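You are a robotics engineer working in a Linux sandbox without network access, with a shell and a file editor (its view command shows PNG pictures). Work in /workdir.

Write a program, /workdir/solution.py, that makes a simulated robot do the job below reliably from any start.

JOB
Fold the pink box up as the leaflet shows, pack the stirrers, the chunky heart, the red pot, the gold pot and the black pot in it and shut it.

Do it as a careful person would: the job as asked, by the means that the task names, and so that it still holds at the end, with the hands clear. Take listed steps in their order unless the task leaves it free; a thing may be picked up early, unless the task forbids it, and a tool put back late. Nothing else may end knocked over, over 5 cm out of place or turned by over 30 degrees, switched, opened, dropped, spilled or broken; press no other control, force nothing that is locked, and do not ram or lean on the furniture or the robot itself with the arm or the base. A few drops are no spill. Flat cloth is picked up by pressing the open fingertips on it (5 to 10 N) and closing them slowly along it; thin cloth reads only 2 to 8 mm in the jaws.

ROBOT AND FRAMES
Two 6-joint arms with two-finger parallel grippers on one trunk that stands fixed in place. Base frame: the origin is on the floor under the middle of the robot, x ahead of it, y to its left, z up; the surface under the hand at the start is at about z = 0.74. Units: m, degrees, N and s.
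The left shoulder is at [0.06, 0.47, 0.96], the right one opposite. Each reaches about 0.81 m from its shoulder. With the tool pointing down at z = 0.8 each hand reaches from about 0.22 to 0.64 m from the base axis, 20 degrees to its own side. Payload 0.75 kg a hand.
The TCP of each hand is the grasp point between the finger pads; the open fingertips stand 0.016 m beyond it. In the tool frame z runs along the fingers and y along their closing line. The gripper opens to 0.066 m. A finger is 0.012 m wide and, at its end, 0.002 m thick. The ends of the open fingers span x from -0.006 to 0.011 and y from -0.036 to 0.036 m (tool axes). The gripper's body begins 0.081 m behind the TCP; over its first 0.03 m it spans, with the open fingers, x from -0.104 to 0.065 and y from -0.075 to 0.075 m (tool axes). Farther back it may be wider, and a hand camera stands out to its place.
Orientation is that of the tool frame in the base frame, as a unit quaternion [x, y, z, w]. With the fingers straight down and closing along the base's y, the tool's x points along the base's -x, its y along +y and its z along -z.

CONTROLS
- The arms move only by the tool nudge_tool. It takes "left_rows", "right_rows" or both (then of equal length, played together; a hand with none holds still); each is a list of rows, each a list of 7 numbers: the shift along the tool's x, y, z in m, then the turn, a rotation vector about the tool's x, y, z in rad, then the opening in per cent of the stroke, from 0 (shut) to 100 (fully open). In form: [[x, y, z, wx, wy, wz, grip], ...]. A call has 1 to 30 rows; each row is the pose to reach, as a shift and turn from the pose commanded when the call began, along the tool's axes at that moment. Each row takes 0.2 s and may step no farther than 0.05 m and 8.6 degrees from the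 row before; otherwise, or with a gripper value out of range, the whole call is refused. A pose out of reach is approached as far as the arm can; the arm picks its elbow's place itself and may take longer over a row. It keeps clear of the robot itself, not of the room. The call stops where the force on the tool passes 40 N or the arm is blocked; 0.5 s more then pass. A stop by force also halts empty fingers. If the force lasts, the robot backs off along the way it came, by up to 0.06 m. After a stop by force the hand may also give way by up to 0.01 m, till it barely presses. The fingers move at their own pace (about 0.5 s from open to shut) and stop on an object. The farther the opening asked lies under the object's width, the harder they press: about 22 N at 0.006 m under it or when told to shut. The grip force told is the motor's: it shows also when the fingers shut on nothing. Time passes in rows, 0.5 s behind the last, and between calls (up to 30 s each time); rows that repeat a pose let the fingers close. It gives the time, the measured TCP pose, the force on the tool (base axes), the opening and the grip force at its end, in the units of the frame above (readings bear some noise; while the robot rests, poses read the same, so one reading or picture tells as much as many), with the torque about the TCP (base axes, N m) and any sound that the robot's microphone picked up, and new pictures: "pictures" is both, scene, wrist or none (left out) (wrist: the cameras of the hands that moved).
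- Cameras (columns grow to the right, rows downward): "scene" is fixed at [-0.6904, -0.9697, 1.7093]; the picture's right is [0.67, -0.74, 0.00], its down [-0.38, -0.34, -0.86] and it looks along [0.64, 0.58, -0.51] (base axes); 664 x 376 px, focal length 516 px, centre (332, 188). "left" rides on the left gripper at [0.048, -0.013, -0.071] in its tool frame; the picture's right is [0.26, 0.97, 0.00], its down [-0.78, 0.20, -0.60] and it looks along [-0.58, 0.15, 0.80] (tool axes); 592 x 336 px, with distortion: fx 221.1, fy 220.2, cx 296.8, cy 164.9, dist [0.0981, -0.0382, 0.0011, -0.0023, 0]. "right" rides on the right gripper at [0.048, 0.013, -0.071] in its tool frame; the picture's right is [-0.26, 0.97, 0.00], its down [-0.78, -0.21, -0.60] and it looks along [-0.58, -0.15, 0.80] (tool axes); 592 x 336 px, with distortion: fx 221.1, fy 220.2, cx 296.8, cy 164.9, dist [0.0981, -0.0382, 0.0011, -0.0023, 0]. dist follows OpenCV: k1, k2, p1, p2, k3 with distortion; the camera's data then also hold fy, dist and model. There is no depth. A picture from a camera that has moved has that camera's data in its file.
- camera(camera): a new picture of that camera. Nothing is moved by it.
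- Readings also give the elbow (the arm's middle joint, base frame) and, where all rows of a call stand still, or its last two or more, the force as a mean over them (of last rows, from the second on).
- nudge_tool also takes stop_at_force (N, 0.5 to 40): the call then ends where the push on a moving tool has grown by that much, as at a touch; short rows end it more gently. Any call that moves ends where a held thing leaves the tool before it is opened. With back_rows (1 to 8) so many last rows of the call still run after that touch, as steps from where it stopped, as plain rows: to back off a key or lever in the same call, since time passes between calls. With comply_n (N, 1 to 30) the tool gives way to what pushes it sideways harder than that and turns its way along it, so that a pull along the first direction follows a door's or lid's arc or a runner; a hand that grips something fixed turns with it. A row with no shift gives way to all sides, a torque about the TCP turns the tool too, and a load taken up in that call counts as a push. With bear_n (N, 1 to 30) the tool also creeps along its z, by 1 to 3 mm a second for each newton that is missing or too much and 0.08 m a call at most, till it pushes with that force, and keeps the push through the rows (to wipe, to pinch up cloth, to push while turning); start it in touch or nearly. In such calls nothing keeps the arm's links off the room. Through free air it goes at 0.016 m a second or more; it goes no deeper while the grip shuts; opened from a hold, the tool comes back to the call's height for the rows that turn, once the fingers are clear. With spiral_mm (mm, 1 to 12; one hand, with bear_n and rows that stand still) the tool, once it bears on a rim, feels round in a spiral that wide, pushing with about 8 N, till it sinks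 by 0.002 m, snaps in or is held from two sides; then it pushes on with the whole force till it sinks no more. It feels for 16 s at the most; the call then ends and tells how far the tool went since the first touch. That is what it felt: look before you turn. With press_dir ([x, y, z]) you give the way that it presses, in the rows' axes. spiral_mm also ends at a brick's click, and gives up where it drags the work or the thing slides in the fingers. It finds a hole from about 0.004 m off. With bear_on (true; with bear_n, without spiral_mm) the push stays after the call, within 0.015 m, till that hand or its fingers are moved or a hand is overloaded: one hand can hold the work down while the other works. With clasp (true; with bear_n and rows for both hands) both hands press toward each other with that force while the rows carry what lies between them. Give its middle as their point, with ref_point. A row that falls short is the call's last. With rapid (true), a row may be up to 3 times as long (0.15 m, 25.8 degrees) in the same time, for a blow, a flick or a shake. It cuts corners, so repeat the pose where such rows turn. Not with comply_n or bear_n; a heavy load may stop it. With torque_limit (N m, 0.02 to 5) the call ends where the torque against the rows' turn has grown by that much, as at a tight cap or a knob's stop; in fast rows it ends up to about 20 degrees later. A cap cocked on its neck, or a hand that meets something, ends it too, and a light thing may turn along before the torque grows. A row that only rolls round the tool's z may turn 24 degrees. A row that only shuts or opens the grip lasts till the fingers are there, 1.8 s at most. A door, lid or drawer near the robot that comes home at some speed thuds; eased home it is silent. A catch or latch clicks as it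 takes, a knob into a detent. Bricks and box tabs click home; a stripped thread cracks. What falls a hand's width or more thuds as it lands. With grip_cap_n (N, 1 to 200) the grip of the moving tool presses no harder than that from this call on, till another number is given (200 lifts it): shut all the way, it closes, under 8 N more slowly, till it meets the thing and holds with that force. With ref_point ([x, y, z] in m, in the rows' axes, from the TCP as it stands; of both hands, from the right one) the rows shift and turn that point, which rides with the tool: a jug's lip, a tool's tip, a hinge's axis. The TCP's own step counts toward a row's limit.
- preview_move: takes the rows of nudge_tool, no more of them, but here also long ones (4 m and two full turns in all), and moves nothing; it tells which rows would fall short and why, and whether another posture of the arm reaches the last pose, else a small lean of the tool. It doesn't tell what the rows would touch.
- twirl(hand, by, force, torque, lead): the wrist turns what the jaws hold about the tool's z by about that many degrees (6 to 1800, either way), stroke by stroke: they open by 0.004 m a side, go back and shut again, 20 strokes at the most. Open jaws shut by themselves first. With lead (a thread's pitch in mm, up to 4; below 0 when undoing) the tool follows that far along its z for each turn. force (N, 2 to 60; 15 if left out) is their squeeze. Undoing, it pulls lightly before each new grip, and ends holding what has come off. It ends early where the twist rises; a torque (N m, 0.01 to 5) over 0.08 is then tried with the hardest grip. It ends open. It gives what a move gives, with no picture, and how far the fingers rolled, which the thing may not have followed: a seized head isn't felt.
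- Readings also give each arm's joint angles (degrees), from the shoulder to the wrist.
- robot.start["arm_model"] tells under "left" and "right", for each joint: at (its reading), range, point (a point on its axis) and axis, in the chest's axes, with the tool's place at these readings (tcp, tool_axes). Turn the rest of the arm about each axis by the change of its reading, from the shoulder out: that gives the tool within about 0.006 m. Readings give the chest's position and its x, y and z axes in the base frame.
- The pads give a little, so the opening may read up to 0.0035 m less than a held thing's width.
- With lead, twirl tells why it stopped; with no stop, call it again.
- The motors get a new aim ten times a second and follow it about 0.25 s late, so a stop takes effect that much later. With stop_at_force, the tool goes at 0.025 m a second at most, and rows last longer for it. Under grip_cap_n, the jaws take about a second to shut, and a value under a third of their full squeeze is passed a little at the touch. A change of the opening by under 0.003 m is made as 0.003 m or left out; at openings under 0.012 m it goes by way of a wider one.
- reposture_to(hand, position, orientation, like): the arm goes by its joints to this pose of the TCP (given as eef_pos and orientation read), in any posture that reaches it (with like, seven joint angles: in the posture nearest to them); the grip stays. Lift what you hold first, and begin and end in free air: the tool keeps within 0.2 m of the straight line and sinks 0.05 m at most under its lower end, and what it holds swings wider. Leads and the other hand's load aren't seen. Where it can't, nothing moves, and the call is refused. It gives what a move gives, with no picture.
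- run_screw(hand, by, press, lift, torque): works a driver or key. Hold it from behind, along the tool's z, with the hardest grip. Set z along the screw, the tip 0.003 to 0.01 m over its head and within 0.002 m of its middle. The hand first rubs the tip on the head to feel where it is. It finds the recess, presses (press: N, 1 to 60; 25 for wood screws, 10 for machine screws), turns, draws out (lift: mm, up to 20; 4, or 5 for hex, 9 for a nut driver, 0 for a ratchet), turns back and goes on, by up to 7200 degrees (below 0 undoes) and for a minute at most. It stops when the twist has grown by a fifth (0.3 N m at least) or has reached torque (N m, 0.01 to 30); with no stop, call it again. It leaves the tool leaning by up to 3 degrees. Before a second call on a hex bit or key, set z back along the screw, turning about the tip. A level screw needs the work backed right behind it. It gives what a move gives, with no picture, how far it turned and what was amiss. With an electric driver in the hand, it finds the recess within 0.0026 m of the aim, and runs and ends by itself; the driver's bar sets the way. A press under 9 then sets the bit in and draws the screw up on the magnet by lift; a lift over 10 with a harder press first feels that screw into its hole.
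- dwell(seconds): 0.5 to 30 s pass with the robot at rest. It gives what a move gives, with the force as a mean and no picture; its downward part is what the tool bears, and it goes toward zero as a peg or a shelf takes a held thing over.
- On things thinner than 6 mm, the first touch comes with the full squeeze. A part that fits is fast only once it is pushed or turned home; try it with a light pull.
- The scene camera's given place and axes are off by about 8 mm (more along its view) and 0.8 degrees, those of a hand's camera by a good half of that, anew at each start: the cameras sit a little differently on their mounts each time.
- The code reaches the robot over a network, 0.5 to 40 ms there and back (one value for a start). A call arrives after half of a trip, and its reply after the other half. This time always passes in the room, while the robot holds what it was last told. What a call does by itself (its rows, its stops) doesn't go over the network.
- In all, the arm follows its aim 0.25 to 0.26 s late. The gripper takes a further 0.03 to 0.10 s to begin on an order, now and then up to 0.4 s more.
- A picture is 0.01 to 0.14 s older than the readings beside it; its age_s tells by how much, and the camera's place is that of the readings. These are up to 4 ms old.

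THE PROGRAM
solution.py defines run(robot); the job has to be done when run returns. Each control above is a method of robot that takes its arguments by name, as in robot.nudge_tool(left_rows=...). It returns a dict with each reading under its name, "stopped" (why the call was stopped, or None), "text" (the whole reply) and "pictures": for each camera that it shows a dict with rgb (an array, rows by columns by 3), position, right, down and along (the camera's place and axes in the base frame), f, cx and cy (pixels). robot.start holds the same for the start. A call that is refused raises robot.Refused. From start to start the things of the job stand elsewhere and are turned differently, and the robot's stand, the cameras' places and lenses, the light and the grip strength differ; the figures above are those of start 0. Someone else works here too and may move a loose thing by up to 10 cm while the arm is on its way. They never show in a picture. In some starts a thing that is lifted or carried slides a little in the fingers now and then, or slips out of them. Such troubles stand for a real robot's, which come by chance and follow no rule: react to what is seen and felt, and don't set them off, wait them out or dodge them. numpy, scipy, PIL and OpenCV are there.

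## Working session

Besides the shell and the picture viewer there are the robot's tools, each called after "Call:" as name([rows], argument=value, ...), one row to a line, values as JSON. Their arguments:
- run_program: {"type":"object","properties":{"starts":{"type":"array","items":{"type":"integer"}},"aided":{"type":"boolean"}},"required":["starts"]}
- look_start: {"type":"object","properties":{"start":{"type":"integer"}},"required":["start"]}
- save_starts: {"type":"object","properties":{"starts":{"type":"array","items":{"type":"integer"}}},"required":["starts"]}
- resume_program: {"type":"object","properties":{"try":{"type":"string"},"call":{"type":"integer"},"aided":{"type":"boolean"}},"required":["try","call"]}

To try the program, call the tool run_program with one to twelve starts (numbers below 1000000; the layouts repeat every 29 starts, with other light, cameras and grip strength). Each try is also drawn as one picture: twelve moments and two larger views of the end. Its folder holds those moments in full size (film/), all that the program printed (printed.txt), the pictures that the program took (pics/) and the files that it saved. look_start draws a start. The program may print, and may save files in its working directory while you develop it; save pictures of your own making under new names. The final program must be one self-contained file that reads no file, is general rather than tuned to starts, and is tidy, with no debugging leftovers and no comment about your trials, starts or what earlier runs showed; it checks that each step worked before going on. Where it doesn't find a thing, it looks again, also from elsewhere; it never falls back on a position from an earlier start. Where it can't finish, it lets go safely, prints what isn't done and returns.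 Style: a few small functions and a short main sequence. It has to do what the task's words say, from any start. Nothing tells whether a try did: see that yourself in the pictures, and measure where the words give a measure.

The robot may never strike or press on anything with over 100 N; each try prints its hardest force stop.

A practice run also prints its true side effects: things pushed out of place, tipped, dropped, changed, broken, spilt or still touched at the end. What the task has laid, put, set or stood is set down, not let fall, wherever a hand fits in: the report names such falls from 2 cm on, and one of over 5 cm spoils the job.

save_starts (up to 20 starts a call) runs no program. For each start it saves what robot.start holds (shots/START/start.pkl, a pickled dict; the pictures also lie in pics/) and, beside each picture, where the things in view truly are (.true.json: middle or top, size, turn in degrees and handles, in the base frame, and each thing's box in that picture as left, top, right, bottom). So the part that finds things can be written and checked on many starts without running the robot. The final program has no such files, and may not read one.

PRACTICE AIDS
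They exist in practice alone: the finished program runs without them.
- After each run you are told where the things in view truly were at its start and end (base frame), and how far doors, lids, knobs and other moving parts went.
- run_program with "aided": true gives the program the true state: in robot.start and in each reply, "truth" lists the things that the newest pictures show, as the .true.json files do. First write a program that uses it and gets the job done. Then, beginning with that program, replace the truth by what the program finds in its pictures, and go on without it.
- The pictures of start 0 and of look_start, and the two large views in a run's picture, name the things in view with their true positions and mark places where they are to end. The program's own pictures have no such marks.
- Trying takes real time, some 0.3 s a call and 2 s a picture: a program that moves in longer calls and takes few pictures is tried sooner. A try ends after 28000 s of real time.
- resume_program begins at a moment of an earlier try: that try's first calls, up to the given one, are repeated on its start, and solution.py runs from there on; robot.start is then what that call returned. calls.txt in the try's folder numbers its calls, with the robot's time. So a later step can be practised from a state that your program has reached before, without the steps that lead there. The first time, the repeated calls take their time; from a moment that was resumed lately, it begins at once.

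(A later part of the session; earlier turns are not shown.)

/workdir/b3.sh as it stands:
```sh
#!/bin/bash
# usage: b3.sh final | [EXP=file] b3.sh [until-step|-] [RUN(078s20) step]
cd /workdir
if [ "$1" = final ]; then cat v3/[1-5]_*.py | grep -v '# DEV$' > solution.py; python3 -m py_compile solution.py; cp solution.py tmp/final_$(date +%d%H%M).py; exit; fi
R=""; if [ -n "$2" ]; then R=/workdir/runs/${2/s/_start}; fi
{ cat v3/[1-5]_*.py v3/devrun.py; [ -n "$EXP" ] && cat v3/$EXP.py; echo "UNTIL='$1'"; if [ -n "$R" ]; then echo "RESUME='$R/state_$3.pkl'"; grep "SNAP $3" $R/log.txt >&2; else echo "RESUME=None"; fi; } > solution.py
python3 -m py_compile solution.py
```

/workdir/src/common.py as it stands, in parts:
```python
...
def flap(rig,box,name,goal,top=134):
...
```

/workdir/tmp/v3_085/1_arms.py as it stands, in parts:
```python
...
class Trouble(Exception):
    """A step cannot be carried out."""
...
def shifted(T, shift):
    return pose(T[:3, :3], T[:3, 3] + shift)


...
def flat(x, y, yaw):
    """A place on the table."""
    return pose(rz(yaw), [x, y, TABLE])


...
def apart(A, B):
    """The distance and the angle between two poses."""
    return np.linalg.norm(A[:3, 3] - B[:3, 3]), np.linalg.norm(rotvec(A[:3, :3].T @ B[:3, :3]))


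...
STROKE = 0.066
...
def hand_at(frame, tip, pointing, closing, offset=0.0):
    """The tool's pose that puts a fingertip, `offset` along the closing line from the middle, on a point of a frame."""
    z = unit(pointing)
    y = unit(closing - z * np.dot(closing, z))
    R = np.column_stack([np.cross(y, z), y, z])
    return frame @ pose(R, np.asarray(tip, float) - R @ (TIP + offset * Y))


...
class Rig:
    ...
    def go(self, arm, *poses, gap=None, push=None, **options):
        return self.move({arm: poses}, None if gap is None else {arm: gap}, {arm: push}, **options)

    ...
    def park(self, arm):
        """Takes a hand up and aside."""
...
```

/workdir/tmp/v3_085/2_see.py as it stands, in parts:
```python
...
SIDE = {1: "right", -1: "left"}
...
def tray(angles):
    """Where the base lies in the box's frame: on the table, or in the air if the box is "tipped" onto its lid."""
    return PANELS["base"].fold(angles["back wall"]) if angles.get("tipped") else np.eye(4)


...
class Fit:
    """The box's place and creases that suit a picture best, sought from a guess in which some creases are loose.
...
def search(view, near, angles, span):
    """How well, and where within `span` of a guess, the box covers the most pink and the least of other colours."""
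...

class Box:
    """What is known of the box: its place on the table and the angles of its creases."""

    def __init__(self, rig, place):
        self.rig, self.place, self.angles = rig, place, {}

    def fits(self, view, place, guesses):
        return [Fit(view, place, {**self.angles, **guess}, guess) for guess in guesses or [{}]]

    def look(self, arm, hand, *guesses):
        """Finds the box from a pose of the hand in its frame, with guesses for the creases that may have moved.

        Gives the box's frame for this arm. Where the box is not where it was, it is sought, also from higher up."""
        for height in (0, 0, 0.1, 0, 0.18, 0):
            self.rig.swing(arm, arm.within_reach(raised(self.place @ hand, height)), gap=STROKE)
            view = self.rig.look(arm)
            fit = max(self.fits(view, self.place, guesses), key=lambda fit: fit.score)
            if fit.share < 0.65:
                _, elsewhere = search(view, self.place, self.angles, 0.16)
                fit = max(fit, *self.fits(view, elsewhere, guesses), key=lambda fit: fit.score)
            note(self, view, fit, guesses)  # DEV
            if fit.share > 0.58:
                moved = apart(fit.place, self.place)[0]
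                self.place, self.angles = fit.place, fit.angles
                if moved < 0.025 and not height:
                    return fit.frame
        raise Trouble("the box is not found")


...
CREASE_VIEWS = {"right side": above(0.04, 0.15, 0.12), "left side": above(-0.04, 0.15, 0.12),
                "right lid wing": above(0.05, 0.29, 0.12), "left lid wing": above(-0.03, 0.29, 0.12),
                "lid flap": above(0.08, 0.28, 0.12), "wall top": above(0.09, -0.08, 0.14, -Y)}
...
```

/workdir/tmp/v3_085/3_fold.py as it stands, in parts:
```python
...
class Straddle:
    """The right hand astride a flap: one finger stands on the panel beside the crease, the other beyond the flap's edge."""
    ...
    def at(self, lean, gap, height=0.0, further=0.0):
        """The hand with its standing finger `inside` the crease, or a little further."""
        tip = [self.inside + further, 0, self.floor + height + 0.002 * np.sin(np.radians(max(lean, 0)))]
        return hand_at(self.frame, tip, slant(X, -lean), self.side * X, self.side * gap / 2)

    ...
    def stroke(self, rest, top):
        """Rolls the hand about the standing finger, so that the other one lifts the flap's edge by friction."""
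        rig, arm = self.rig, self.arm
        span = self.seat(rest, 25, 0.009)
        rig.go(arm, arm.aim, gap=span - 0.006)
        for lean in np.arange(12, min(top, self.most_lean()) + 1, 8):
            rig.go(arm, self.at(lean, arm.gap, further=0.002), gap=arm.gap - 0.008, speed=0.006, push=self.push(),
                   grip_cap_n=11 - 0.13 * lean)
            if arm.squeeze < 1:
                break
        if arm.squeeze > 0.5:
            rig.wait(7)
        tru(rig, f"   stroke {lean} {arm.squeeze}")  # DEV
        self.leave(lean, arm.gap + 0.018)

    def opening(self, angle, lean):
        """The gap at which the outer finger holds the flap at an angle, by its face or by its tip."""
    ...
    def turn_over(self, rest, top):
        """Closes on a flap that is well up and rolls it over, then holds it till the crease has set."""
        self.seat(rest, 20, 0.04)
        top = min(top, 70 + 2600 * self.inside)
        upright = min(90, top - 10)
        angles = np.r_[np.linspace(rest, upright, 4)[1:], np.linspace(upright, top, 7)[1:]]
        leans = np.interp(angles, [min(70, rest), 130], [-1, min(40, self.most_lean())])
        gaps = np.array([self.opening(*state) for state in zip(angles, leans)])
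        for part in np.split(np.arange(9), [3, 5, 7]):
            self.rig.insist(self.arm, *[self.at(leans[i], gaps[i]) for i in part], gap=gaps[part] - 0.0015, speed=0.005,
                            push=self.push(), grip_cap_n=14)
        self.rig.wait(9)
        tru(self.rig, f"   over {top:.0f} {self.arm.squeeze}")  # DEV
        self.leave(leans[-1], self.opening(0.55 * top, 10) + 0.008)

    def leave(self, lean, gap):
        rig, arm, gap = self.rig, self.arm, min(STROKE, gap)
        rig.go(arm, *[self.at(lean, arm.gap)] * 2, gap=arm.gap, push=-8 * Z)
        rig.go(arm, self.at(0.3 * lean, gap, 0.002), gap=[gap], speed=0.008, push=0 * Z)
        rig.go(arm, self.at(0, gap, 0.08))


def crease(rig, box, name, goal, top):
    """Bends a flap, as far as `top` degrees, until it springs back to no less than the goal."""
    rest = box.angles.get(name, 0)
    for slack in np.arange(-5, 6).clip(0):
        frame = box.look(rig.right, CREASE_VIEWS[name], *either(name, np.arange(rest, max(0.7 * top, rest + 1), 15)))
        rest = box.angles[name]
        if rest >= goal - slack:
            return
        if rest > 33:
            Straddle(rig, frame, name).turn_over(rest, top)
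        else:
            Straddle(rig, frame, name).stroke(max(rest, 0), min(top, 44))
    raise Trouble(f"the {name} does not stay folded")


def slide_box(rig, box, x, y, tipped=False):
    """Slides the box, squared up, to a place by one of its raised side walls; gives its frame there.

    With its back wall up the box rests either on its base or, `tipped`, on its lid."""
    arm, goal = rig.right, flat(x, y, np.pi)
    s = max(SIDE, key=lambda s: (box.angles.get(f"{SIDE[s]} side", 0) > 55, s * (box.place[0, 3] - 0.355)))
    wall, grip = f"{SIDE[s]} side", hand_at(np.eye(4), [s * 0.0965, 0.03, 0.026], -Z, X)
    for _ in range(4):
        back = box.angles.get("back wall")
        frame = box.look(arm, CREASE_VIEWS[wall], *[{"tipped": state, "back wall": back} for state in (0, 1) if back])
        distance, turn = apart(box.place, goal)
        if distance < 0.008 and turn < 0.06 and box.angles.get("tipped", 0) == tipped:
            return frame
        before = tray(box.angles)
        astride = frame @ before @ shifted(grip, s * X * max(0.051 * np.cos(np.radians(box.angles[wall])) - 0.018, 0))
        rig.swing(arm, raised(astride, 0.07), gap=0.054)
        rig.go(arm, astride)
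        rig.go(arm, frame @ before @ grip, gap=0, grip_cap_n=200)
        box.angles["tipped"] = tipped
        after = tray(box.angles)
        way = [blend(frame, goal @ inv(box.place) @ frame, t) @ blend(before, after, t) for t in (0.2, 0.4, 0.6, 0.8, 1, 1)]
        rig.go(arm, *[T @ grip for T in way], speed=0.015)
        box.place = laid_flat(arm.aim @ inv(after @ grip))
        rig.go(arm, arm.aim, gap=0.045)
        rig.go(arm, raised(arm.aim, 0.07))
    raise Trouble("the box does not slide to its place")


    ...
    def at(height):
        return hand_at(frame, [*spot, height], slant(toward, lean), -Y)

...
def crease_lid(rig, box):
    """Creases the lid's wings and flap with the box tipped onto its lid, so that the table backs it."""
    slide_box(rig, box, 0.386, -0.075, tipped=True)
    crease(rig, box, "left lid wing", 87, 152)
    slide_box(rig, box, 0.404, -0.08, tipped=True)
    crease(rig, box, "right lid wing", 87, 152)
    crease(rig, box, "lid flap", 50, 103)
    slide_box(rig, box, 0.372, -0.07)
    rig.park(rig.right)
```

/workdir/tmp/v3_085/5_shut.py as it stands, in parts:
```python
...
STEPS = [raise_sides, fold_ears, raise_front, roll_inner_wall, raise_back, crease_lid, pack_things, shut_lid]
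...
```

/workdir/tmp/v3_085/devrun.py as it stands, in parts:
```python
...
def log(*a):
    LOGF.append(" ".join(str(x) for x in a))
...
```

View /workdir/tmp/m.png

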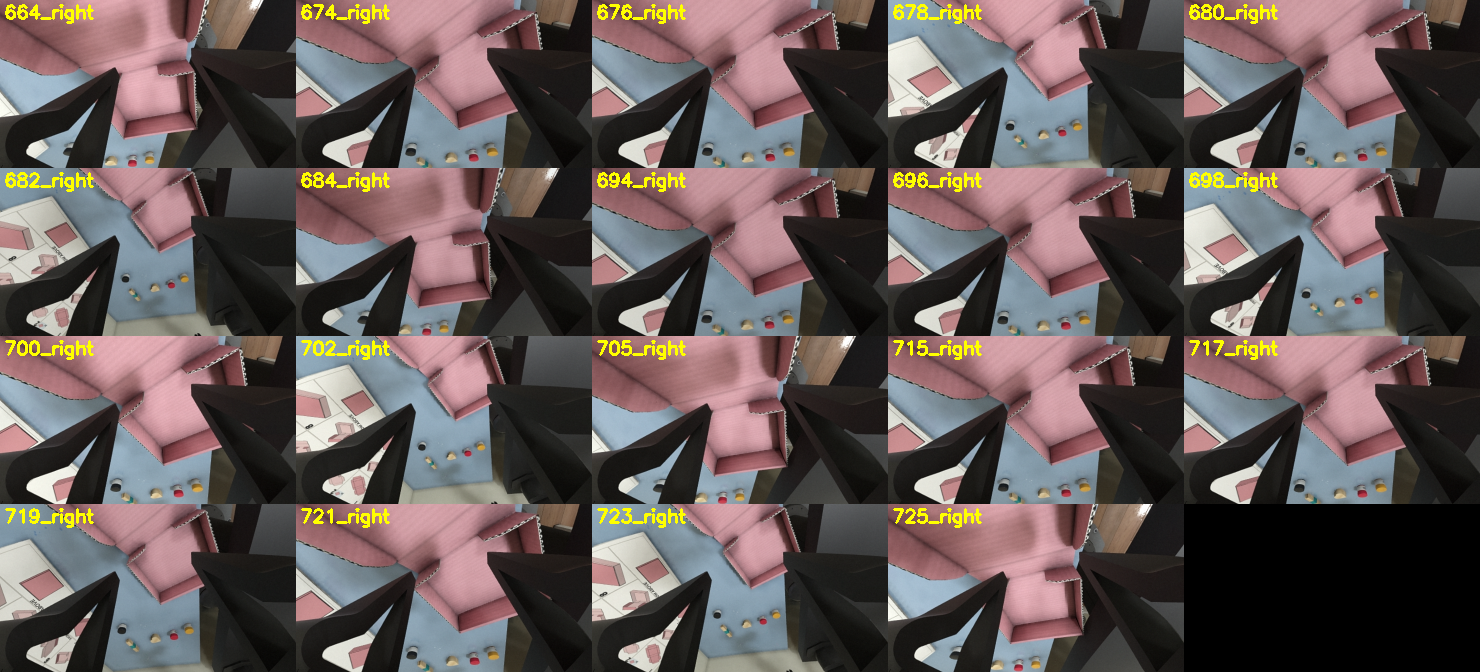

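```bash
cd /workdir && cat tmp/sub.py; python3 - <<'EOF'
import re
def sub(f,a,b):
    s=open(f).read(); assert s.count(a)==1,(f,a,s.count(a)); open(f,'w').write(s.replace(a,b))
F='v3/3_fold.py'
sub(F,"self.leave(lean, arm.gap + 0.018)","self.leave(lean)")
sub(F,"self.leave(leans[-1], self.opening(0.55 * top, 10) + 0.008)","self.leave(leans[-1])")
sub(F,'''    def leave(self, lean, gap):
        rig, arm, gap = self.rig, self.arm, min(STROKE, gap)
        rig.go(arm, *[self.at(lean, arm.gap)] * 2, gap=arm.gap, push=-8 * Z)
        rig.go(arm, self.at(0.3 * lean, gap, 0.002), gap=[gap], speed=0.008, push=0 * Z)
        rig.go(arm, self.at(0, gap, 0.08))
''','''    def leave(self, lean):
        """Opens the hand fully, so that the flap springs back clear of it, and takes it up."""
        rig, arm = self.rig, self.arm
        rig.go(arm, *[self.at(lean, arm.gap)] * 2, gap=arm.gap, push=-8 * Z)
        rig.go(arm, self.at(0.3 * lean, STROKE, 0.002), gap=[STROKE], speed=0.008, push=0 * Z)
        rig.go(arm, self.at(0, STROKE, 0.08))
''')
sub(F,'''    rest = box.angles.get(name, 0)
    for slack''','''    rest, tipped = box.angles.get(name, 0), box.tipped()
    for slack''')
sub(F,'''        rest = box.angles[name]
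        if rest >= goal - slack:
            return
''','''        rest = box.angles[name]
        if rest >= goal - slack:
            return
        if box.tipped() != tipped:
            raise Trouble("the box has rocked over")
''')
sub(F,'''def slide_box(rig, box, x, y, tipped=False):
''','''def handiest_wall(box):
    """The side whose wall is up and that lies best for the right hand."""
    return max(SIDE, key=lambda s: (box.angles.get(f"{SIDE[s]} side", 0) > 55, s * (box.place[0, 3] - 0.355)))


def slide_box(rig, box, x, y, tipped=False):
''')
sub(F,'''    s = max(SIDE, key=lambda s: (box.angles.get(f"{SIDE[s]} side", 0) > 55, s * (box.place[0, 3] - 0.355)))
    wall, grip = f"{SIDE[s]} side", hand_at(np.eye(4), [s * 0.0965, 0.03, 0.026], -Z, X)
    for _ in range(4):
        back = box.angles.get("back wall")
        frame = box.look(arm, CREASE_VIEWS[wall], *[{"tipped": state, "back wall": back} for state in (0, 1) if back])
        distance, turn = apart(box.place, goal)
        if distance < 0.008 and turn < 0.06 and box.angles.get("tipped", 0) == tipped:
            return frame
        before = tray(box.angles)
        astride = frame @ before @ shifted(grip, s * X * max(0.051 * np.cos(np.radians(box.angles[wall])) - 0.018, 0))
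''','''    for _ in range(4):
        back = box.angles.get("back wall")
        postures = [{"tipped": state, "back wall": back} for state in (False, True) if back]
        frame = box.look(arm, CREASE_VIEWS[f"{SIDE[handiest_wall(box)]} side"], *postures)
        distance, turn = apart(box.place, goal)
        if distance < 0.008 and turn < 0.06 and box.tipped() == tipped:
            return frame
        s, before = handiest_wall(box), tray(box.angles)
        grip = hand_at(np.eye(4), [s * 0.0965, 0.03, 0.026], -Z, X)
        overhang = 0.051 * np.cos(np.radians(box.angles[f"{SIDE[s]} side"]))
        astride = frame @ before @ shifted(grip, s * X * max(overhang - 0.018, 0))
''')
F='v3/2_see.py'
sub(F,'''    def fits(self, view, place, guesses):
        return [Fit(view, place, {**self.angles, **guess}, guess) for guess in guesses or [{}]]
''','''    def tipped(self):
        return self.angles.get("tipped", False)

    def postures(self):
        """The angles as they are known and, while the box can rock between its base and its lid, after that."""
        rocks = 20 < self.angles.get("back wall", 0) < 45
        return [self.angles] + [{**self.angles, "tipped": not self.tipped()}] * rocks
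''')
sub(F,'''            fit = max(self.fits(view, self.place, guesses), key=lambda fit: fit.score)
            if fit.share < 0.65:
                _, elsewhere = search(view, self.place, self.angles, 0.16)
                fit = max(fit, *self.fits(view, elsewhere, guesses), key=lambda fit: fit.score)
''','''            fit = best_fit(view, [(self.place, self.angles)], guesses)
            if fit.share < 0.65:
                elsewhere = [(search(view, self.place, angles, 0.16)[1], angles) for angles in self.postures()]
                fit = max(fit, best_fit(view, elsewhere, guesses), key=lambda fit: fit.score)
''')
sub(F,'''class Box:
''','''def best_fit(view, states, guesses):
    """The best fit that begins at one of the states (place, angles), with one of the guesses for its creases."""
    fits = [Fit(view, place, {**angles, **guess}, guess) for place, angles in states for guess in guesses or [{}]]
    return max(fits, key=lambda fit: fit.score)


class Box:
''')
sub('v3/3_fold.py','''    rig.park(rig.right)

''' if False else '''    slide_box(rig, box, 0.372, -0.07)
    rig.park(rig.right)
''','''    slide_box(rig, box, 0.372, -0.07)
    rig.park(rig.right)
''')
EOF
tail -5 v3/3_fold.py | cat -A | cut -c1-80; head -3 v3/4_pack.py | cut -c1-60; sed -n '/^def best_fit/,/^def either/p' v3/2_see.py
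cat > v3/e141.py <<'EOF'
_cl = crease_lid
FIRST = [1]
def crease_lid(rig, box):
    if FIRST:
        FIRST.pop()
        box.place = flat(0.413, -0.067, np.radians(182))
        box.angles.update({"tipped": True, "back wall": 34, "left lid wing": 90, "right lid wing": 92, "lid flap": 32})
        if STROKE_FIRST:
            frame = box.look(rig.right, CREASE_VIEWS["lid flap"], {"lid flap": 32})
            Straddle(rig, frame, "lid flap").stroke(32.9, 44)
        crease(rig, box, "lid flap", 50, 103)
        slide_box(rig, box, 0.372, -0.07)
        rig.park(rig.right)
    else:
        log("RETRY")
        _cl(rig, box)
STEPS[5] = crease_lid
STROKE_FIRST = False
EOF
EXP=e141 ./b3.sh - 086s141 crease_lid
```

```text
def sub(p,*pairs):
    s=open(p).read()
    for a,b in pairs:
        assert s.count(a)==1,(p,a,s.count(a))
        s=s.replace(a,b)
    open(p,'w').write(s)
    crease(rig, box, "right lid wing", 87, 152)$
    crease(rig, box, "lid flap", 50, 103)$
    slide_box(rig, box, 0.372, -0.07)$
    rig.park(rig.right)$
$
# ----------------------------------------------------------

def arc(x, y, radius, start, end):
def best_fit(view, states, guesses):
    """The best fit that begins at one of the states (place, angles), with one of the guesses for its creases."""
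    fits = [Fit(view, place, {**angles, **guess}, guess) for place, angles in states for guess in guesses or [{}]]
    return max(fits, key=lambda fit: fit.score)


class Box:
    """What is known of the box: its place on the table and the angles of its creases."""

    def __init__(self, rig, place):
        self.rig, self.place, self.angles = rig, place, {}

    def tipped(self):
        return self.angles.get("tipped", False)

    def postures(self):
        """The angles as they are known and, while the box can rock between its base and its lid, after that."""
        rocks = 20 < self.angles.get("back wall", 0) < 45
        return [self.angles] + [{**self.angles, "tipped": not self.tipped()}] * rocks

    def look(self, arm, hand, *guesses):
        """Finds the box from a pose of the hand in its frame, with guesses for the creases that may have moved.

        Gives the box's frame for this arm. Where the box is not where it was, it is sought, also from higher up."""
        for height in (0, 0, 0.1, 0, 0.18, 0):
            self.rig.swing(arm, arm.within_reach(raised(self.place @ hand, height)), gap=STROKE)
            view = self.rig.look(arm)
            fit = best_fit(view, [(self.place, self.angles)], guesses)
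            if fit.share < 0.65:
                elsewhere = [(search(view, self.place, angles, 0.16)[1], angles) for angles in self.postures()]
                fit = max(fit, best_fit(view, elsewhere, guesses), key=lambda fit: fit.score)
            note(self, view, fit, guesses)  # DEV
            if fit.share > 0.58:
                moved = apart(fit.place, self.place)[0]
                self.place, self.angles = fit.place, fit.angles
                if moved < 0.025 and not height:
                    return fit.frame
        raise Trouble("the box is not found")


def either(name, angles):== SNAP crease_lid 365
```

Call:
resume_program(try="085_start141", call=579, aided=true)

```text
start 141: the program ran to its end; ended at 1119 s after 8 calls; force stops 0; side effects: kit box flap is still touched; picture: runs/089_start141/film.png
truly, at the start (base frame, m): pink box middle [0.377, -0.043, 0.741], turned -170.0 degrees; stirrers middle [0.579, 0.313, 0.748], turned -80.0 degrees; pink box inside top [0.378, -0.045, 0.743], turned -170.0 degrees; chunky heart middle [0.443, 0.277, 0.749], turned -122.0 degrees; red pot middle [0.353, 0.252, 0.755], turned -69.0 degrees; gold pot middle [0.283, 0.216, 0.755], turned -89.0 degrees; black pot middle [0.57, 0.146, 0.755], turned -161.0 degrees; pink box right front ear middle [0.237, 0.046, 0.741], turned to -0.0 degrees (shut 90.0, open 0.0); pink box right side middle [0.257, -0.065, 0.741], turned to 0.0 degrees (shut 90.0, open 0.0); pink box front wall middle [0.357, 0.067, 0.741], turned to -0.0 degrees (shut 90.0, open 0.0); pink box wall top middle [0.352, 0.096, 0.741], turned to -0.0 degrees (shut 90.0, open 0.0); pink box inner wall middle [0.347, 0.124, 0.741], turned to -0.0 degrees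 (shut 90.0, open 0.0); pink box right back ear middle [0.277, -0.175, 0.741], turned to 0.0 degrees (shut 90.0, open 0.0); pink box back wall middle [0.397, -0.154, 0.741], turned to -0.0 degrees (shut 90.0, open 0.0); pink box left front ear middle [0.477, 0.089, 0.741], turned to -0.0 degrees (shut 90.0, open 0.0); pink box left side middle [0.498, -0.021, 0.741], turned to 0.0 degrees (shut 90.0, open 0.0)
truly, at the end (base frame, m): pink box middle [0.296, -0.087, 0.746], turned -164.0 degrees; stirrers middle [0.579, 0.313, 0.748], turned -80.0 degrees; pink box inside top [0.296, -0.089, 0.748], turned -164.0 degrees; chunky heart middle [0.443, 0.277, 0.749], turned -122.0 degrees; red pot middle [0.353, 0.252, 0.755], turned -69.0 degrees; gold pot middle [0.283, 0.216, 0.755], turned -89.0 degrees; black pot middle [0.57, 0.146, 0.755], turned -161.0 degrees; pink box lid flap middle [0.364, -0.346, 0.886], turned to 49.0 degrees (shut 90.0, open 0.0); pink box lid middle [0.348, -0.277, 0.82], turned to -1.4 degrees (shut 90.0, open 0.0); pink box right lid wing middle [0.257, -0.295, 0.834], turned to 92.2 degrees (shut 90.0, open 0.0); pink box left lid wing middle [0.432, -0.243, 0.844], turned to 89.8 degrees (shut 90.0, open 0.0); pink box back wall middle [0.325, -0.191, 0.761], turned to 34.1 degrees (shut 90.0, open 0.0); pink box right back ear middle [0.253, -0.188, 0.769], turned to 86.4 degrees (shut 90.0, open 0.0); pink box left back ear middle [0.384, -0.15, 0.776], turned to 84.6 degrees (shut 90.0, open 0.0); pink box right side middle [0.202, -0.115, 0.766], turned to 89.3 degrees (shut 90.0, open 0.0); pink box left side middle [0.387, -0.06, 0.777], turned to 89.3 degrees (shut 90.0, open 0.0)
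truly, parts that move: pink box right front ear turns from 90 (shut) to 0 (open) degrees: -0 at the start, -0 to -0 on the way, -0 at the end; pink box right side turns from 90 (shut) to 0 (open) degrees: 0 at the start, 0 to 89.4 on the way, 89.3 at the end; pink box front wall turns from 90 (shut) to 0 (open) degrees: -0 at the start, -0 to -0 on the way, -0 at the end; pink box wall top turns from 90 (shut) to 0 (open) degrees: -0 at the start, -0 to 90.9 on the way, 90.9 at the end; pink box inner wall turns from 90 (shut) to 0 (open) degrees: -0 at the start, -0 to -0 on the way, -0 at the end; pink box right back ear turns from 90 (shut) to 0 (open) degrees: 0 at the start, 0 to 86.4 on the way, 86.4 at the end; pink box back wall turns from 90 (shut) to 0 (open) degrees: -0 at the start, -0 to 34.2 on the way, 34.1 at the end; pink box left front ear turns from 90 (shut) to 0 (open) degrees: -0 at the start, -0 to -0 on the way, -0 at the end
~~
TypeError: can't multiply sequence by non-int of type 'numpy.bool'
```

```bash
cd /workdir && python3 - <<'EOF'
exec(open('tmp/sub.py').read())
sub('v3/2_see.py',('''        rocks = 20 < self.angles.get("back wall", 0) < 45
        return [self.angles] + [{**self.angles, "tipped": not self.tipped()}] * rocks
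''','''        rocked = {**self.angles, "tipped": not self.tipped()}
        return [self.angles, rocked] if 20 < self.angles.get("back wall", 0) < 45 else [self.angles]
'''))
EOF
printf '\n' >> v3/3_fold.py; EXP=e141 ./b3.sh - 086s141 crease_lid
```

```text
== SNAP crease_lid 365
```

Call:
resume_program(try="085_start141", call=579, aided=true)

```text
start 141: the program ran to its end; ended at 1499 s after 208 calls; force stops 0; side effects: none; picture: runs/090_start141/film.png
truly, at the start (base frame, m): pink box middle [0.377, -0.043, 0.741], turned -170.0 degrees; stirrers middle [0.579, 0.313, 0.748], turned -80.0 degrees; pink box inside top [0.378, -0.045, 0.743], turned -170.0 degrees; chunky heart middle [0.443, 0.277, 0.749], turned -122.0 degrees; red pot middle [0.353, 0.252, 0.755], turned -69.0 degrees; gold pot middle [0.283, 0.216, 0.755], turned -89.0 degrees; black pot middle [0.57, 0.146, 0.755], turned -161.0 degrees; pink box right front ear middle [0.237, 0.046, 0.741], turned to -0.0 degrees (shut 90.0, open 0.0); pink box right side middle [0.257, -0.065, 0.741], turned to 0.0 degrees (shut 90.0, open 0.0); pink box front wall middle [0.357, 0.067, 0.741], turned to -0.0 degrees (shut 90.0, open 0.0); pink box wall top middle [0.352, 0.096, 0.741], turned to -0.0 degrees (shut 90.0, open 0.0); pink box inner wall middle [0.347, 0.124, 0.741], turned to -0.0 degrees (shut 90.0, open 0.0); pink box right back ear middle [0.277, -0.175, 0.741], turned to 0.0 degrees (shut 90.0, open 0.0); pink box back wall middle [0.397, -0.154, 0.741], turned to -0.0 degrees (shut 90.0, open 0.0); pink box left front ear middle [0.477, 0.089, 0.741], turned to -0.0 degrees (shut 90.0, open 0.0); pink box left side middle [0.498, -0.021,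 0.741], turned to 0.0 degrees (shut 90.0, open 0.0)
truly, at the end (base frame, m): pink box back wall middle [0.374, -0.151, 0.767], turned to 87.7 degrees (shut 90.0, open 0.0); pink box lid middle [0.374, -0.071, 0.789], turned to 94.7 degrees (shut 90.0, open 0.0); pink box wall top middle [0.375, 0.02, 0.793], turned to 88.4 degrees (shut 90.0, open 0.0); pink box right lid wing middle [0.283, -0.068, 0.769], turned to 91.4 degrees (shut 90.0, open 0.0); pink box right side middle [0.278, -0.063, 0.767], turned to 89.7 degrees (shut 90.0, open 0.0); pink box front wall middle [0.375, 0.023, 0.767], turned to 89.5 degrees (shut 90.0, open 0.0); pink box inner wall middle [0.375, 0.016, 0.768], turned to 91.3 degrees (shut 90.0, open 0.0); pink box left side middle [0.471, -0.064, 0.767], turned to 89.7 degrees (shut 90.0, open 0.0)
truly, parts that move: pink box right front ear turns from 90 (shut) to 0 (open) degrees: -0 at the start, -0 to 89.6 on the way, 89.6 at the end; pink box right side turns from 90 (shut) to 0 (open) degrees: 0 at the start, 0 to 89.7 on the way, 89.7 at the end; pink box front wall turns from 90 (shut) to 0 (open) degrees: -0 at the start, -0 to 89.5 on the way, 89.5 at the end; pink box wall top turns from 90 (shut) to 0 (open) degrees: -0 at the start, -0 to 90.9 on the way, 88.4 at the end; pink box inner wall turns from 90 (shut) to 0 (open) degrees: -0 at the start, -0 to 91.3 on the way, 91.3 at the end; pink box right back ear turns from 90 (shut) to 0 (open) degrees: 0 at the start, 0 to 90 on the way, 89.5 at the end; pink box back wall turns from 90 (shut) to 0 (open) degrees: -0 at the start, -0 to 90.5 on the way, 87.7 at the end; pink box left front ear turns from 90 (shut) to 0 (open) degrees: -0 at the start, -0 to 89.6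 on the way, 89.6 at the end
ended
```

```bash
cd /workdir && cut -c1-150 runs/090_start141/log.txt | head -70
```

```text
== SNAP crease_lid 367
OFF 368 right [ 0.0148 -0.0046  0.0057]
[369] #0r 0.67 [293 -82 198] [-1  1  1] LF:45/51
STOP 370 stopped in row 4 (right hand): the arm was blocked (hand on something outside); the comman
OFF 372 right [0.0517 0.015  0.0094]
[373] #1r 0.66 [290 -90 197] [-6 -3  1] LF:50/49
RETRY     step(rig, box)
    ~~~~^^^^^^^^^^
  File "solution.py", line 1797, in crease_lid
    crease(rig, box, "lid flap", 50, 103)
    ~~~~~~^^^^^^^^^^^^^^^^^^^^^^^^^^^^^^^
  File "solution.py", line 988, in crease
    raise Trouble("the box has rocked over")
<run_path>.Trouble: the box has rocked over

RETRY
[380] #2r 0.87 [294 -92 195] [ 2 -2  0] T:0 BW:40/40 LF:50/41
[388] #3r 0.75 [387 -79 180] [ 0 15  0] T:1 BW:39/39 LF:50/41
[390] #4r 0.76 [388 -79 179] [ 1 15 -1] LF:49/41 LLW:89/90
[392] #5r 0.76 [389 -77 179] [ 2 17 -1] T:1 BW:40/39 LF:49/41
[400] #6r 0.74 [406 -80 180] [ 2 14  0] T:1 BW:39/38 LF:49/41
[402] #7r 0.85 [405 -82 180] [ 1 12  0] RLW:93/92
[404] #8r 0.71 [404 -81 180] [ 0 13  0] LF:41/41
[409]    seat floor 2.7 gap 57.2/58.0 0.0  t38
[414]    over 103 0.0 LF=103 t38
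[419] #9r 0.73 [405 -79 180] [ 0 14  0] LF:60/60
[421] #10r 0.77 [407 -77 179] [ 2 16 -1] T:1 BW:39/37
[429] #11r 0.87 [375 -67 179] [ 1 -4 -1] T:0 BW:36/36
== SNAP pack_things 430
[432] #12 stir 0.27 [219  13] (([-360, -300]), 0)
[434] #13 stir 0.81 [582 309] (([ 3, -4]), 0)
[436] #14 gold 0.34 [287 215] (([ 4, -1]), 0)
[438] #15 gold 0.18 [626 329] (([343, 113]), 0)
[440] #16 gold 0.86 [283 215] (([ 0, -1]), 0)
[442] #17l 0.65 [373 -68 179] [-1 -5 -1] 
[444] #18 stir 0.81 [581 311] (([ 2, -2]), 0)
[446] #19 stir 0.73 [581 310] (([ 2, -3]), 0)
[449]    gripped 0.0188  
[454]    put 0.0188 [-3.5  6.2  3.7]  
[458] #20l 0.67 [373 -66 180] [-1 -3  0] 
[460] #21 stir 0.74 [321 -63] (([ 0, -4]), 0)
[462] #22l 0.67 [373 -66 180] [-1 -3  0] 
[464] #23 chun 0.92 [445 276] (([ 2, -1]), 0)
[466] #24 chun 0.95 [446 273] (([ 3, -4]), 0)
[469]    gripped 0.0468  
[474]    put 0.0468 [-7.7 12.2  5.6]  
[478] #25l 0.66 [373 -66 179] [-2 -2  0] 
[480] #26 chun 0.90 [ 433 -102] (([ 1, -4]), 0)
[482] #27l 0.66 [374 -67 179] [-1 -3  0] 
[484] #28 red  0.91 [354 252] (([1, 0]), 0)
[486] #29 red  0.94 [354 248] (([ 1, -4]), 0)
[489]    gripped 0.0328  
[493]    put 0.0328 [-7.5 18.   3.3]  
[497] #30l 0.66 [373 -67 179] [-2 -3  0] 
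[499] #31 red  0.93 [ 360 -115] (([ 0, -3]), 0)
[501] #32l 0.66 [373 -67 179] [-2 -3  0] 
[503] #33 gold 0.83 [284 216] (([1, 0]), 0)
[505] #34 gold 0.93 [283 213] (([ 0, -3]), 0)
[508]    gripped 0.0328  
[512]    put 0.0328 [-0.2 -0.4  2.9]  
[516] #35l 0.66 [374 -67 179] [-1 -3  0] 
[518] #36 gold 0.82 [419 -29] (([ 2, -5]), 0)
[520] #37l 0.66 [373 -67 179] [-2 -3  0] 
[522] #38 blac 0.83 [571 144] (([ 1, -2]), 0)
[524] #39 blac 0.85 [571 141] (([ 1, -5]), 0)
[527]    gripped 0.0332  
[531]    put 0.0332 [0.  1.3 3.9]  
[535] #40l 0.65 [373 -67 179] [-2 -3  0] 
[537] #41 blac 0.86 [370 -64] (([ 0, -3]), 0)
== SNAP shut_lid 538
```

```bash
cd /workdir && sed -i 's/STROKE_FIRST = False/STROKE_FIRST = True/' v3/e141.py && EXP=e141 ./b3.sh pack_things 086s141 crease_lid
```

```text
== SNAP crease_lid 365
```

Call:
resume_program(try="085_start141", call=566, aided=true)

```text
start 141: the program ran to its end; ended at 1160 s after 42 calls; force stops 0; side effects: none; picture: runs/091_start141/film.png
truly, at the start (base frame, m): pink box middle [0.377, -0.043, 0.741], turned -170.0 degrees; stirrers middle [0.579, 0.313, 0.748], turned -80.0 degrees; pink box inside top [0.378, -0.045, 0.743], turned -170.0 degrees; chunky heart middle [0.443, 0.277, 0.749], turned -122.0 degrees; red pot middle [0.353, 0.252, 0.755], turned -69.0 degrees; gold pot middle [0.283, 0.216, 0.755], turned -89.0 degrees; black pot middle [0.57, 0.146, 0.755], turned -161.0 degrees; pink box right front ear middle [0.237, 0.046, 0.741], turned to -0.0 degrees (shut 90.0, open 0.0); pink box right side middle [0.257, -0.065, 0.741], turned to 0.0 degrees (shut 90.0, open 0.0); pink box front wall middle [0.357, 0.067, 0.741], turned to -0.0 degrees (shut 90.0, open 0.0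); pink box wall top middle [0.352, 0.096, 0.741], turned to -0.0 degrees (shut 90.0, open 0.0); pink box inner wall middle [0.347, 0.124, 0.741], turned to -0.0 degrees (shut 90.0, open 0.0); pink box right back ear middle [0.277, -0.175, 0.741], turned to 0.0 degrees (shut 90.0, open 0.0); pink box back wall middle [0.397, -0.154, 0.741], turned to -0.0 degrees (shut 90.0, open 0.0); pink box left front ear middle [0.477, 0.089, 0.741], turned to -0.0 degrees (shut 90.0, open 0.0); pink box left side middle [0.498, -0.021, 0.741], turned to 0.0 degrees (shut 90.0, open 0.0)
truly, at the end (base frame, m): pink box middle [0.374, -0.064, 0.741], turned -180.0 degrees; stirrers middle [0.579, 0.313, 0.748], turned -80.0 degrees; pink box inside top [0.374, -0.066, 0.743], turned -180.0 degrees; chunky heart middle [0.443, 0.277, 0.749], turned -122.0 degrees; red pot middle [0.353, 0.252, 0.755], turned -69.0 degrees; gold pot middle [0.283, 0.216, 0.755], turned -89.0 degrees; black pot middle [0.57, 0.146, 0.755], turned -161.0 degrees; pink box lid flap middle [0.374, -0.329, 0.879], turned to 59.2 degrees (shut 90.0, open 0.0); pink box right lid wing middle [0.283, -0.254, 0.833], turned to 92.3 degrees (shut 90.0, open 0.0); pink box lid middle [0.374, -0.262, 0.814], turned to -1.2 degrees (shut 90.0, open 0.0); pink box left lid wing middle [0.466, -0.254, 0.833], turned to 89.8 degrees (shut 90.0, open 0.0); pink box right back ear middle [0.305, -0.149, 0.767], turned to 86.2 degrees (shut 90.0, open 0.0); pink box back wall middle [0.374, -0.172, 0.756], turned to 33.9 degrees (shut 90.0, open 0.0); pink box left back ear middle [0.442, -0.15, 0.767], turned to 84.5 degrees (shut 90.0, open 0.0); pink box wall top middle [0.374, 0.019, 0.792], turned to 90.8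 degrees (shut 90.0, open 0.0); pink box right side middle [0.277, -0.064, 0.767], turned to 89.3 degrees (shut 90.0, open 0.0)
truly, parts that move: pink box right front ear turns from 90 (shut) to 0 (open) degrees: -0 at the start, -0.4 to 147.8 on the way, 89.6 at the end; pink box right side turns from 90 (shut) to 0 (open) degrees: 0 at the start, 0 to 132 on the way, 89.3 at the end; pink box front wall turns from 90 (shut) to 0 (open) degrees: -0 at the start, -2 to 93.5 on the way, 89.4 at the end; pink box wall top turns from 90 (shut) to 0 (open) degrees: -0 at the start, -0.1 to 91.4 on the way, 90.8 at the end; pink box inner wall turns from 90 (shut) to 0 (open) degrees: -0 at the start, -0.6 to 109.9 on the way, 88.4 at the end; pink box right back ear turns from 90 (shut) to 0 (open) degrees: 0 at the start, 0 to 148.1 on the way, 86.2 at the end; pink box back wall turns from 90 (shut) to 0 (open) degrees: -0 at the start, -1.9 to 90.5 on the way, 33.9 at the end; pink box left front ear turns from 90 (shut) to 0 (open) degrees: -0 at the start, -15.5 to 146 on the way, 89.6 at the end
ended
```

```bash
cd /workdir && cut -c1-150 runs/091_start141/log.txt | head -30
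```

```text
== SNAP crease_lid 367
[369] #0r 0.72 [413 -72 182] [ 0 10  0] LF:35/35
[374]    seat floor 3.0 gap 45.2/45.6 0.0  t34
[376]    stroke 12 0.0 LF=72 t34
[381] #1r 0.71 [413 -67 182] [-1 11  0] LF:39/39
[386]    seat floor 3.2 gap 57.2/58.0 0.0  t34
[391]    over 103 0.0 LF=102 t34
[396] #2r 0.73 [414 -66 183] [-1 10  0] LF:59/59
[398] #3r 0.73 [415 -65 182] [ 0 11 -1] T:1 BW:34/33
[406] #4r 0.87 [374 -68 180] [ 0 -4  0] T:0 BW:33/34
== SNAP pack_things 407
real 27 cpu 2
```

```bash
cd /workdir && rm v3/e141.py && ./b3.sh final && diff tmp/final_ok_085.py solution.py; awk 'length > 125' solution.py | wc -l
```

```text
816a817,822
> def best_fit(view, states, guesses):
>     """The best fit that begins at one of the states (place, angles), with one of the guesses for its creases."""
>     fits = [Fit(view, place, {**angles, **guess}, guess) for place, angles in states for guess in guesses or [{}]]
>     return max(fits, key=lambda fit: fit.score)
> 
> 
823,824c829,835
<     def fits(self, view, place, guesses):
<         return [Fit(view, place, {**self.angles, **guess}, guess) for guess in guesses or [{}]]
---
>     def tipped(self):
>         return self.angles.get("tipped", False)
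> 
>     def postures(self):
>         """The angles as they are known and, while the box can rock between its base and its lid, after that."""
>         rocked = {**self.angles, "tipped": not self.tipped()}
>         return [self.angles, rocked] if 20 < self.angles.get("back wall", 0) < 45 else [self.angles]
833c844
<             fit = max(self.fits(view, self.place, guesses), key=lambda fit: fit.score)
---
>             fit = best_fit(view, [(self.place, self.angles)], guesses)
835,836c846,847
<                 _, elsewhere = search(view, self.place, self.angles, 0.16)
<                 fit = max(fit, *self.fits(view, elsewhere, guesses), key=lambda fit: fit.score)
---
>                 elsewhere = [(search(view, self.place, angles, 0.16)[1], angles) for angles in self.postures()]
>                 fit = max(fit, best_fit(view, elsewhere, guesses), key=lambda fit: fit.score)
929c940
<         self.leave(lean, arm.gap + 0.018)
---
>         self.leave(lean)
952c963
<         self.leave(leans[-1], self.opening(0.55 * top, 10) + 0.008)
---
>         self.leave(leans[-1])
954,955c965,967
<     def leave(self, lean, gap):
<         rig, arm, gap = self.rig, self.arm, min(STROKE, gap)
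---
>     def leave(self, lean):
>         """Opens the hand fully, so that the flap springs back clear of it, and takes it up."""
>         rig, arm = self.rig, self.arm
957,958c969,970
<         rig.go(arm, self.at(0.3 * lean, gap, 0.002), gap=[gap], speed=0.008, push=0 * Z)
<         rig.go(arm, self.at(0, gap, 0.08))
---
>         rig.go(arm, self.at(0.3 * lean, STROKE, 0.002), gap=[STROKE], speed=0.008, push=0 * Z)
>         rig.go(arm, self.at(0, STROKE, 0.08))
963c975
<     rest = box.angles.get(name, 0)
---
>     rest, tipped = box.angles.get(name, 0), box.tipped()
968a981,982
>         if box.tipped() != tipped:
>             raise Trouble("the box has rocked over")
975a990,994
> def handiest_wall(box):
>     """The side whose wall is up and that lies best for the right hand."""
>     return max(SIDE, key=lambda s: (box.angles.get(f"{SIDE[s]} side", 0) > 55, s * (box.place[0, 3] - 0.355)))
> 
> 
981,982d999
<     s = max(SIDE, key=lambda s: (box.angles.get(f"{SIDE[s]} side", 0) > 55, s * (box.place[0, 3] - 0.355)))
<     wall, grip = f"{SIDE[s]} side", hand_at(np.eye(4), [s * 0.0965, 0.03, 0.026], -Z, X)
985c1002,1003
<         frame = box.look(arm, CREASE_VIEWS[wall], *[{"tipped": state, "back wall": back} for state in (0, 1) if back])
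---
>         postures = [{"tipped": state, "back wall": back} for state in (False, True) if back]
>         frame = box.look(arm, CREASE_VIEWS[f"{SIDE[handiest_wall(box)]} side"], *postures)
987c1005
<         if distance < 0.008 and turn < 0.06 and box.angles.get("tipped", 0) == tipped:
---
>         if distance < 0.008 and turn < 0.06 and box.tipped() == tipped:
989,990c1007,1010
<         before = tray(box.angles)
<         astride = frame @ before @ shifted(grip, s * X * max(0.051 * np.cos(np.radians(box.angles[wall])) - 0.018, 0))
---
>         s, before = handiest_wall(box), tray(box.angles)
>         grip = hand_at(np.eye(4), [s * 0.0965, 0.03, 0.026], -Z, X)
>         overhang = 0.051 * np.cos(np.radians(box.angles[f"{SIDE[s]} side"]))
>         astride = frame @ before @ shifted(grip, s * X * max(overhang - 0.018, 0))
1256a1277
> 
0
```

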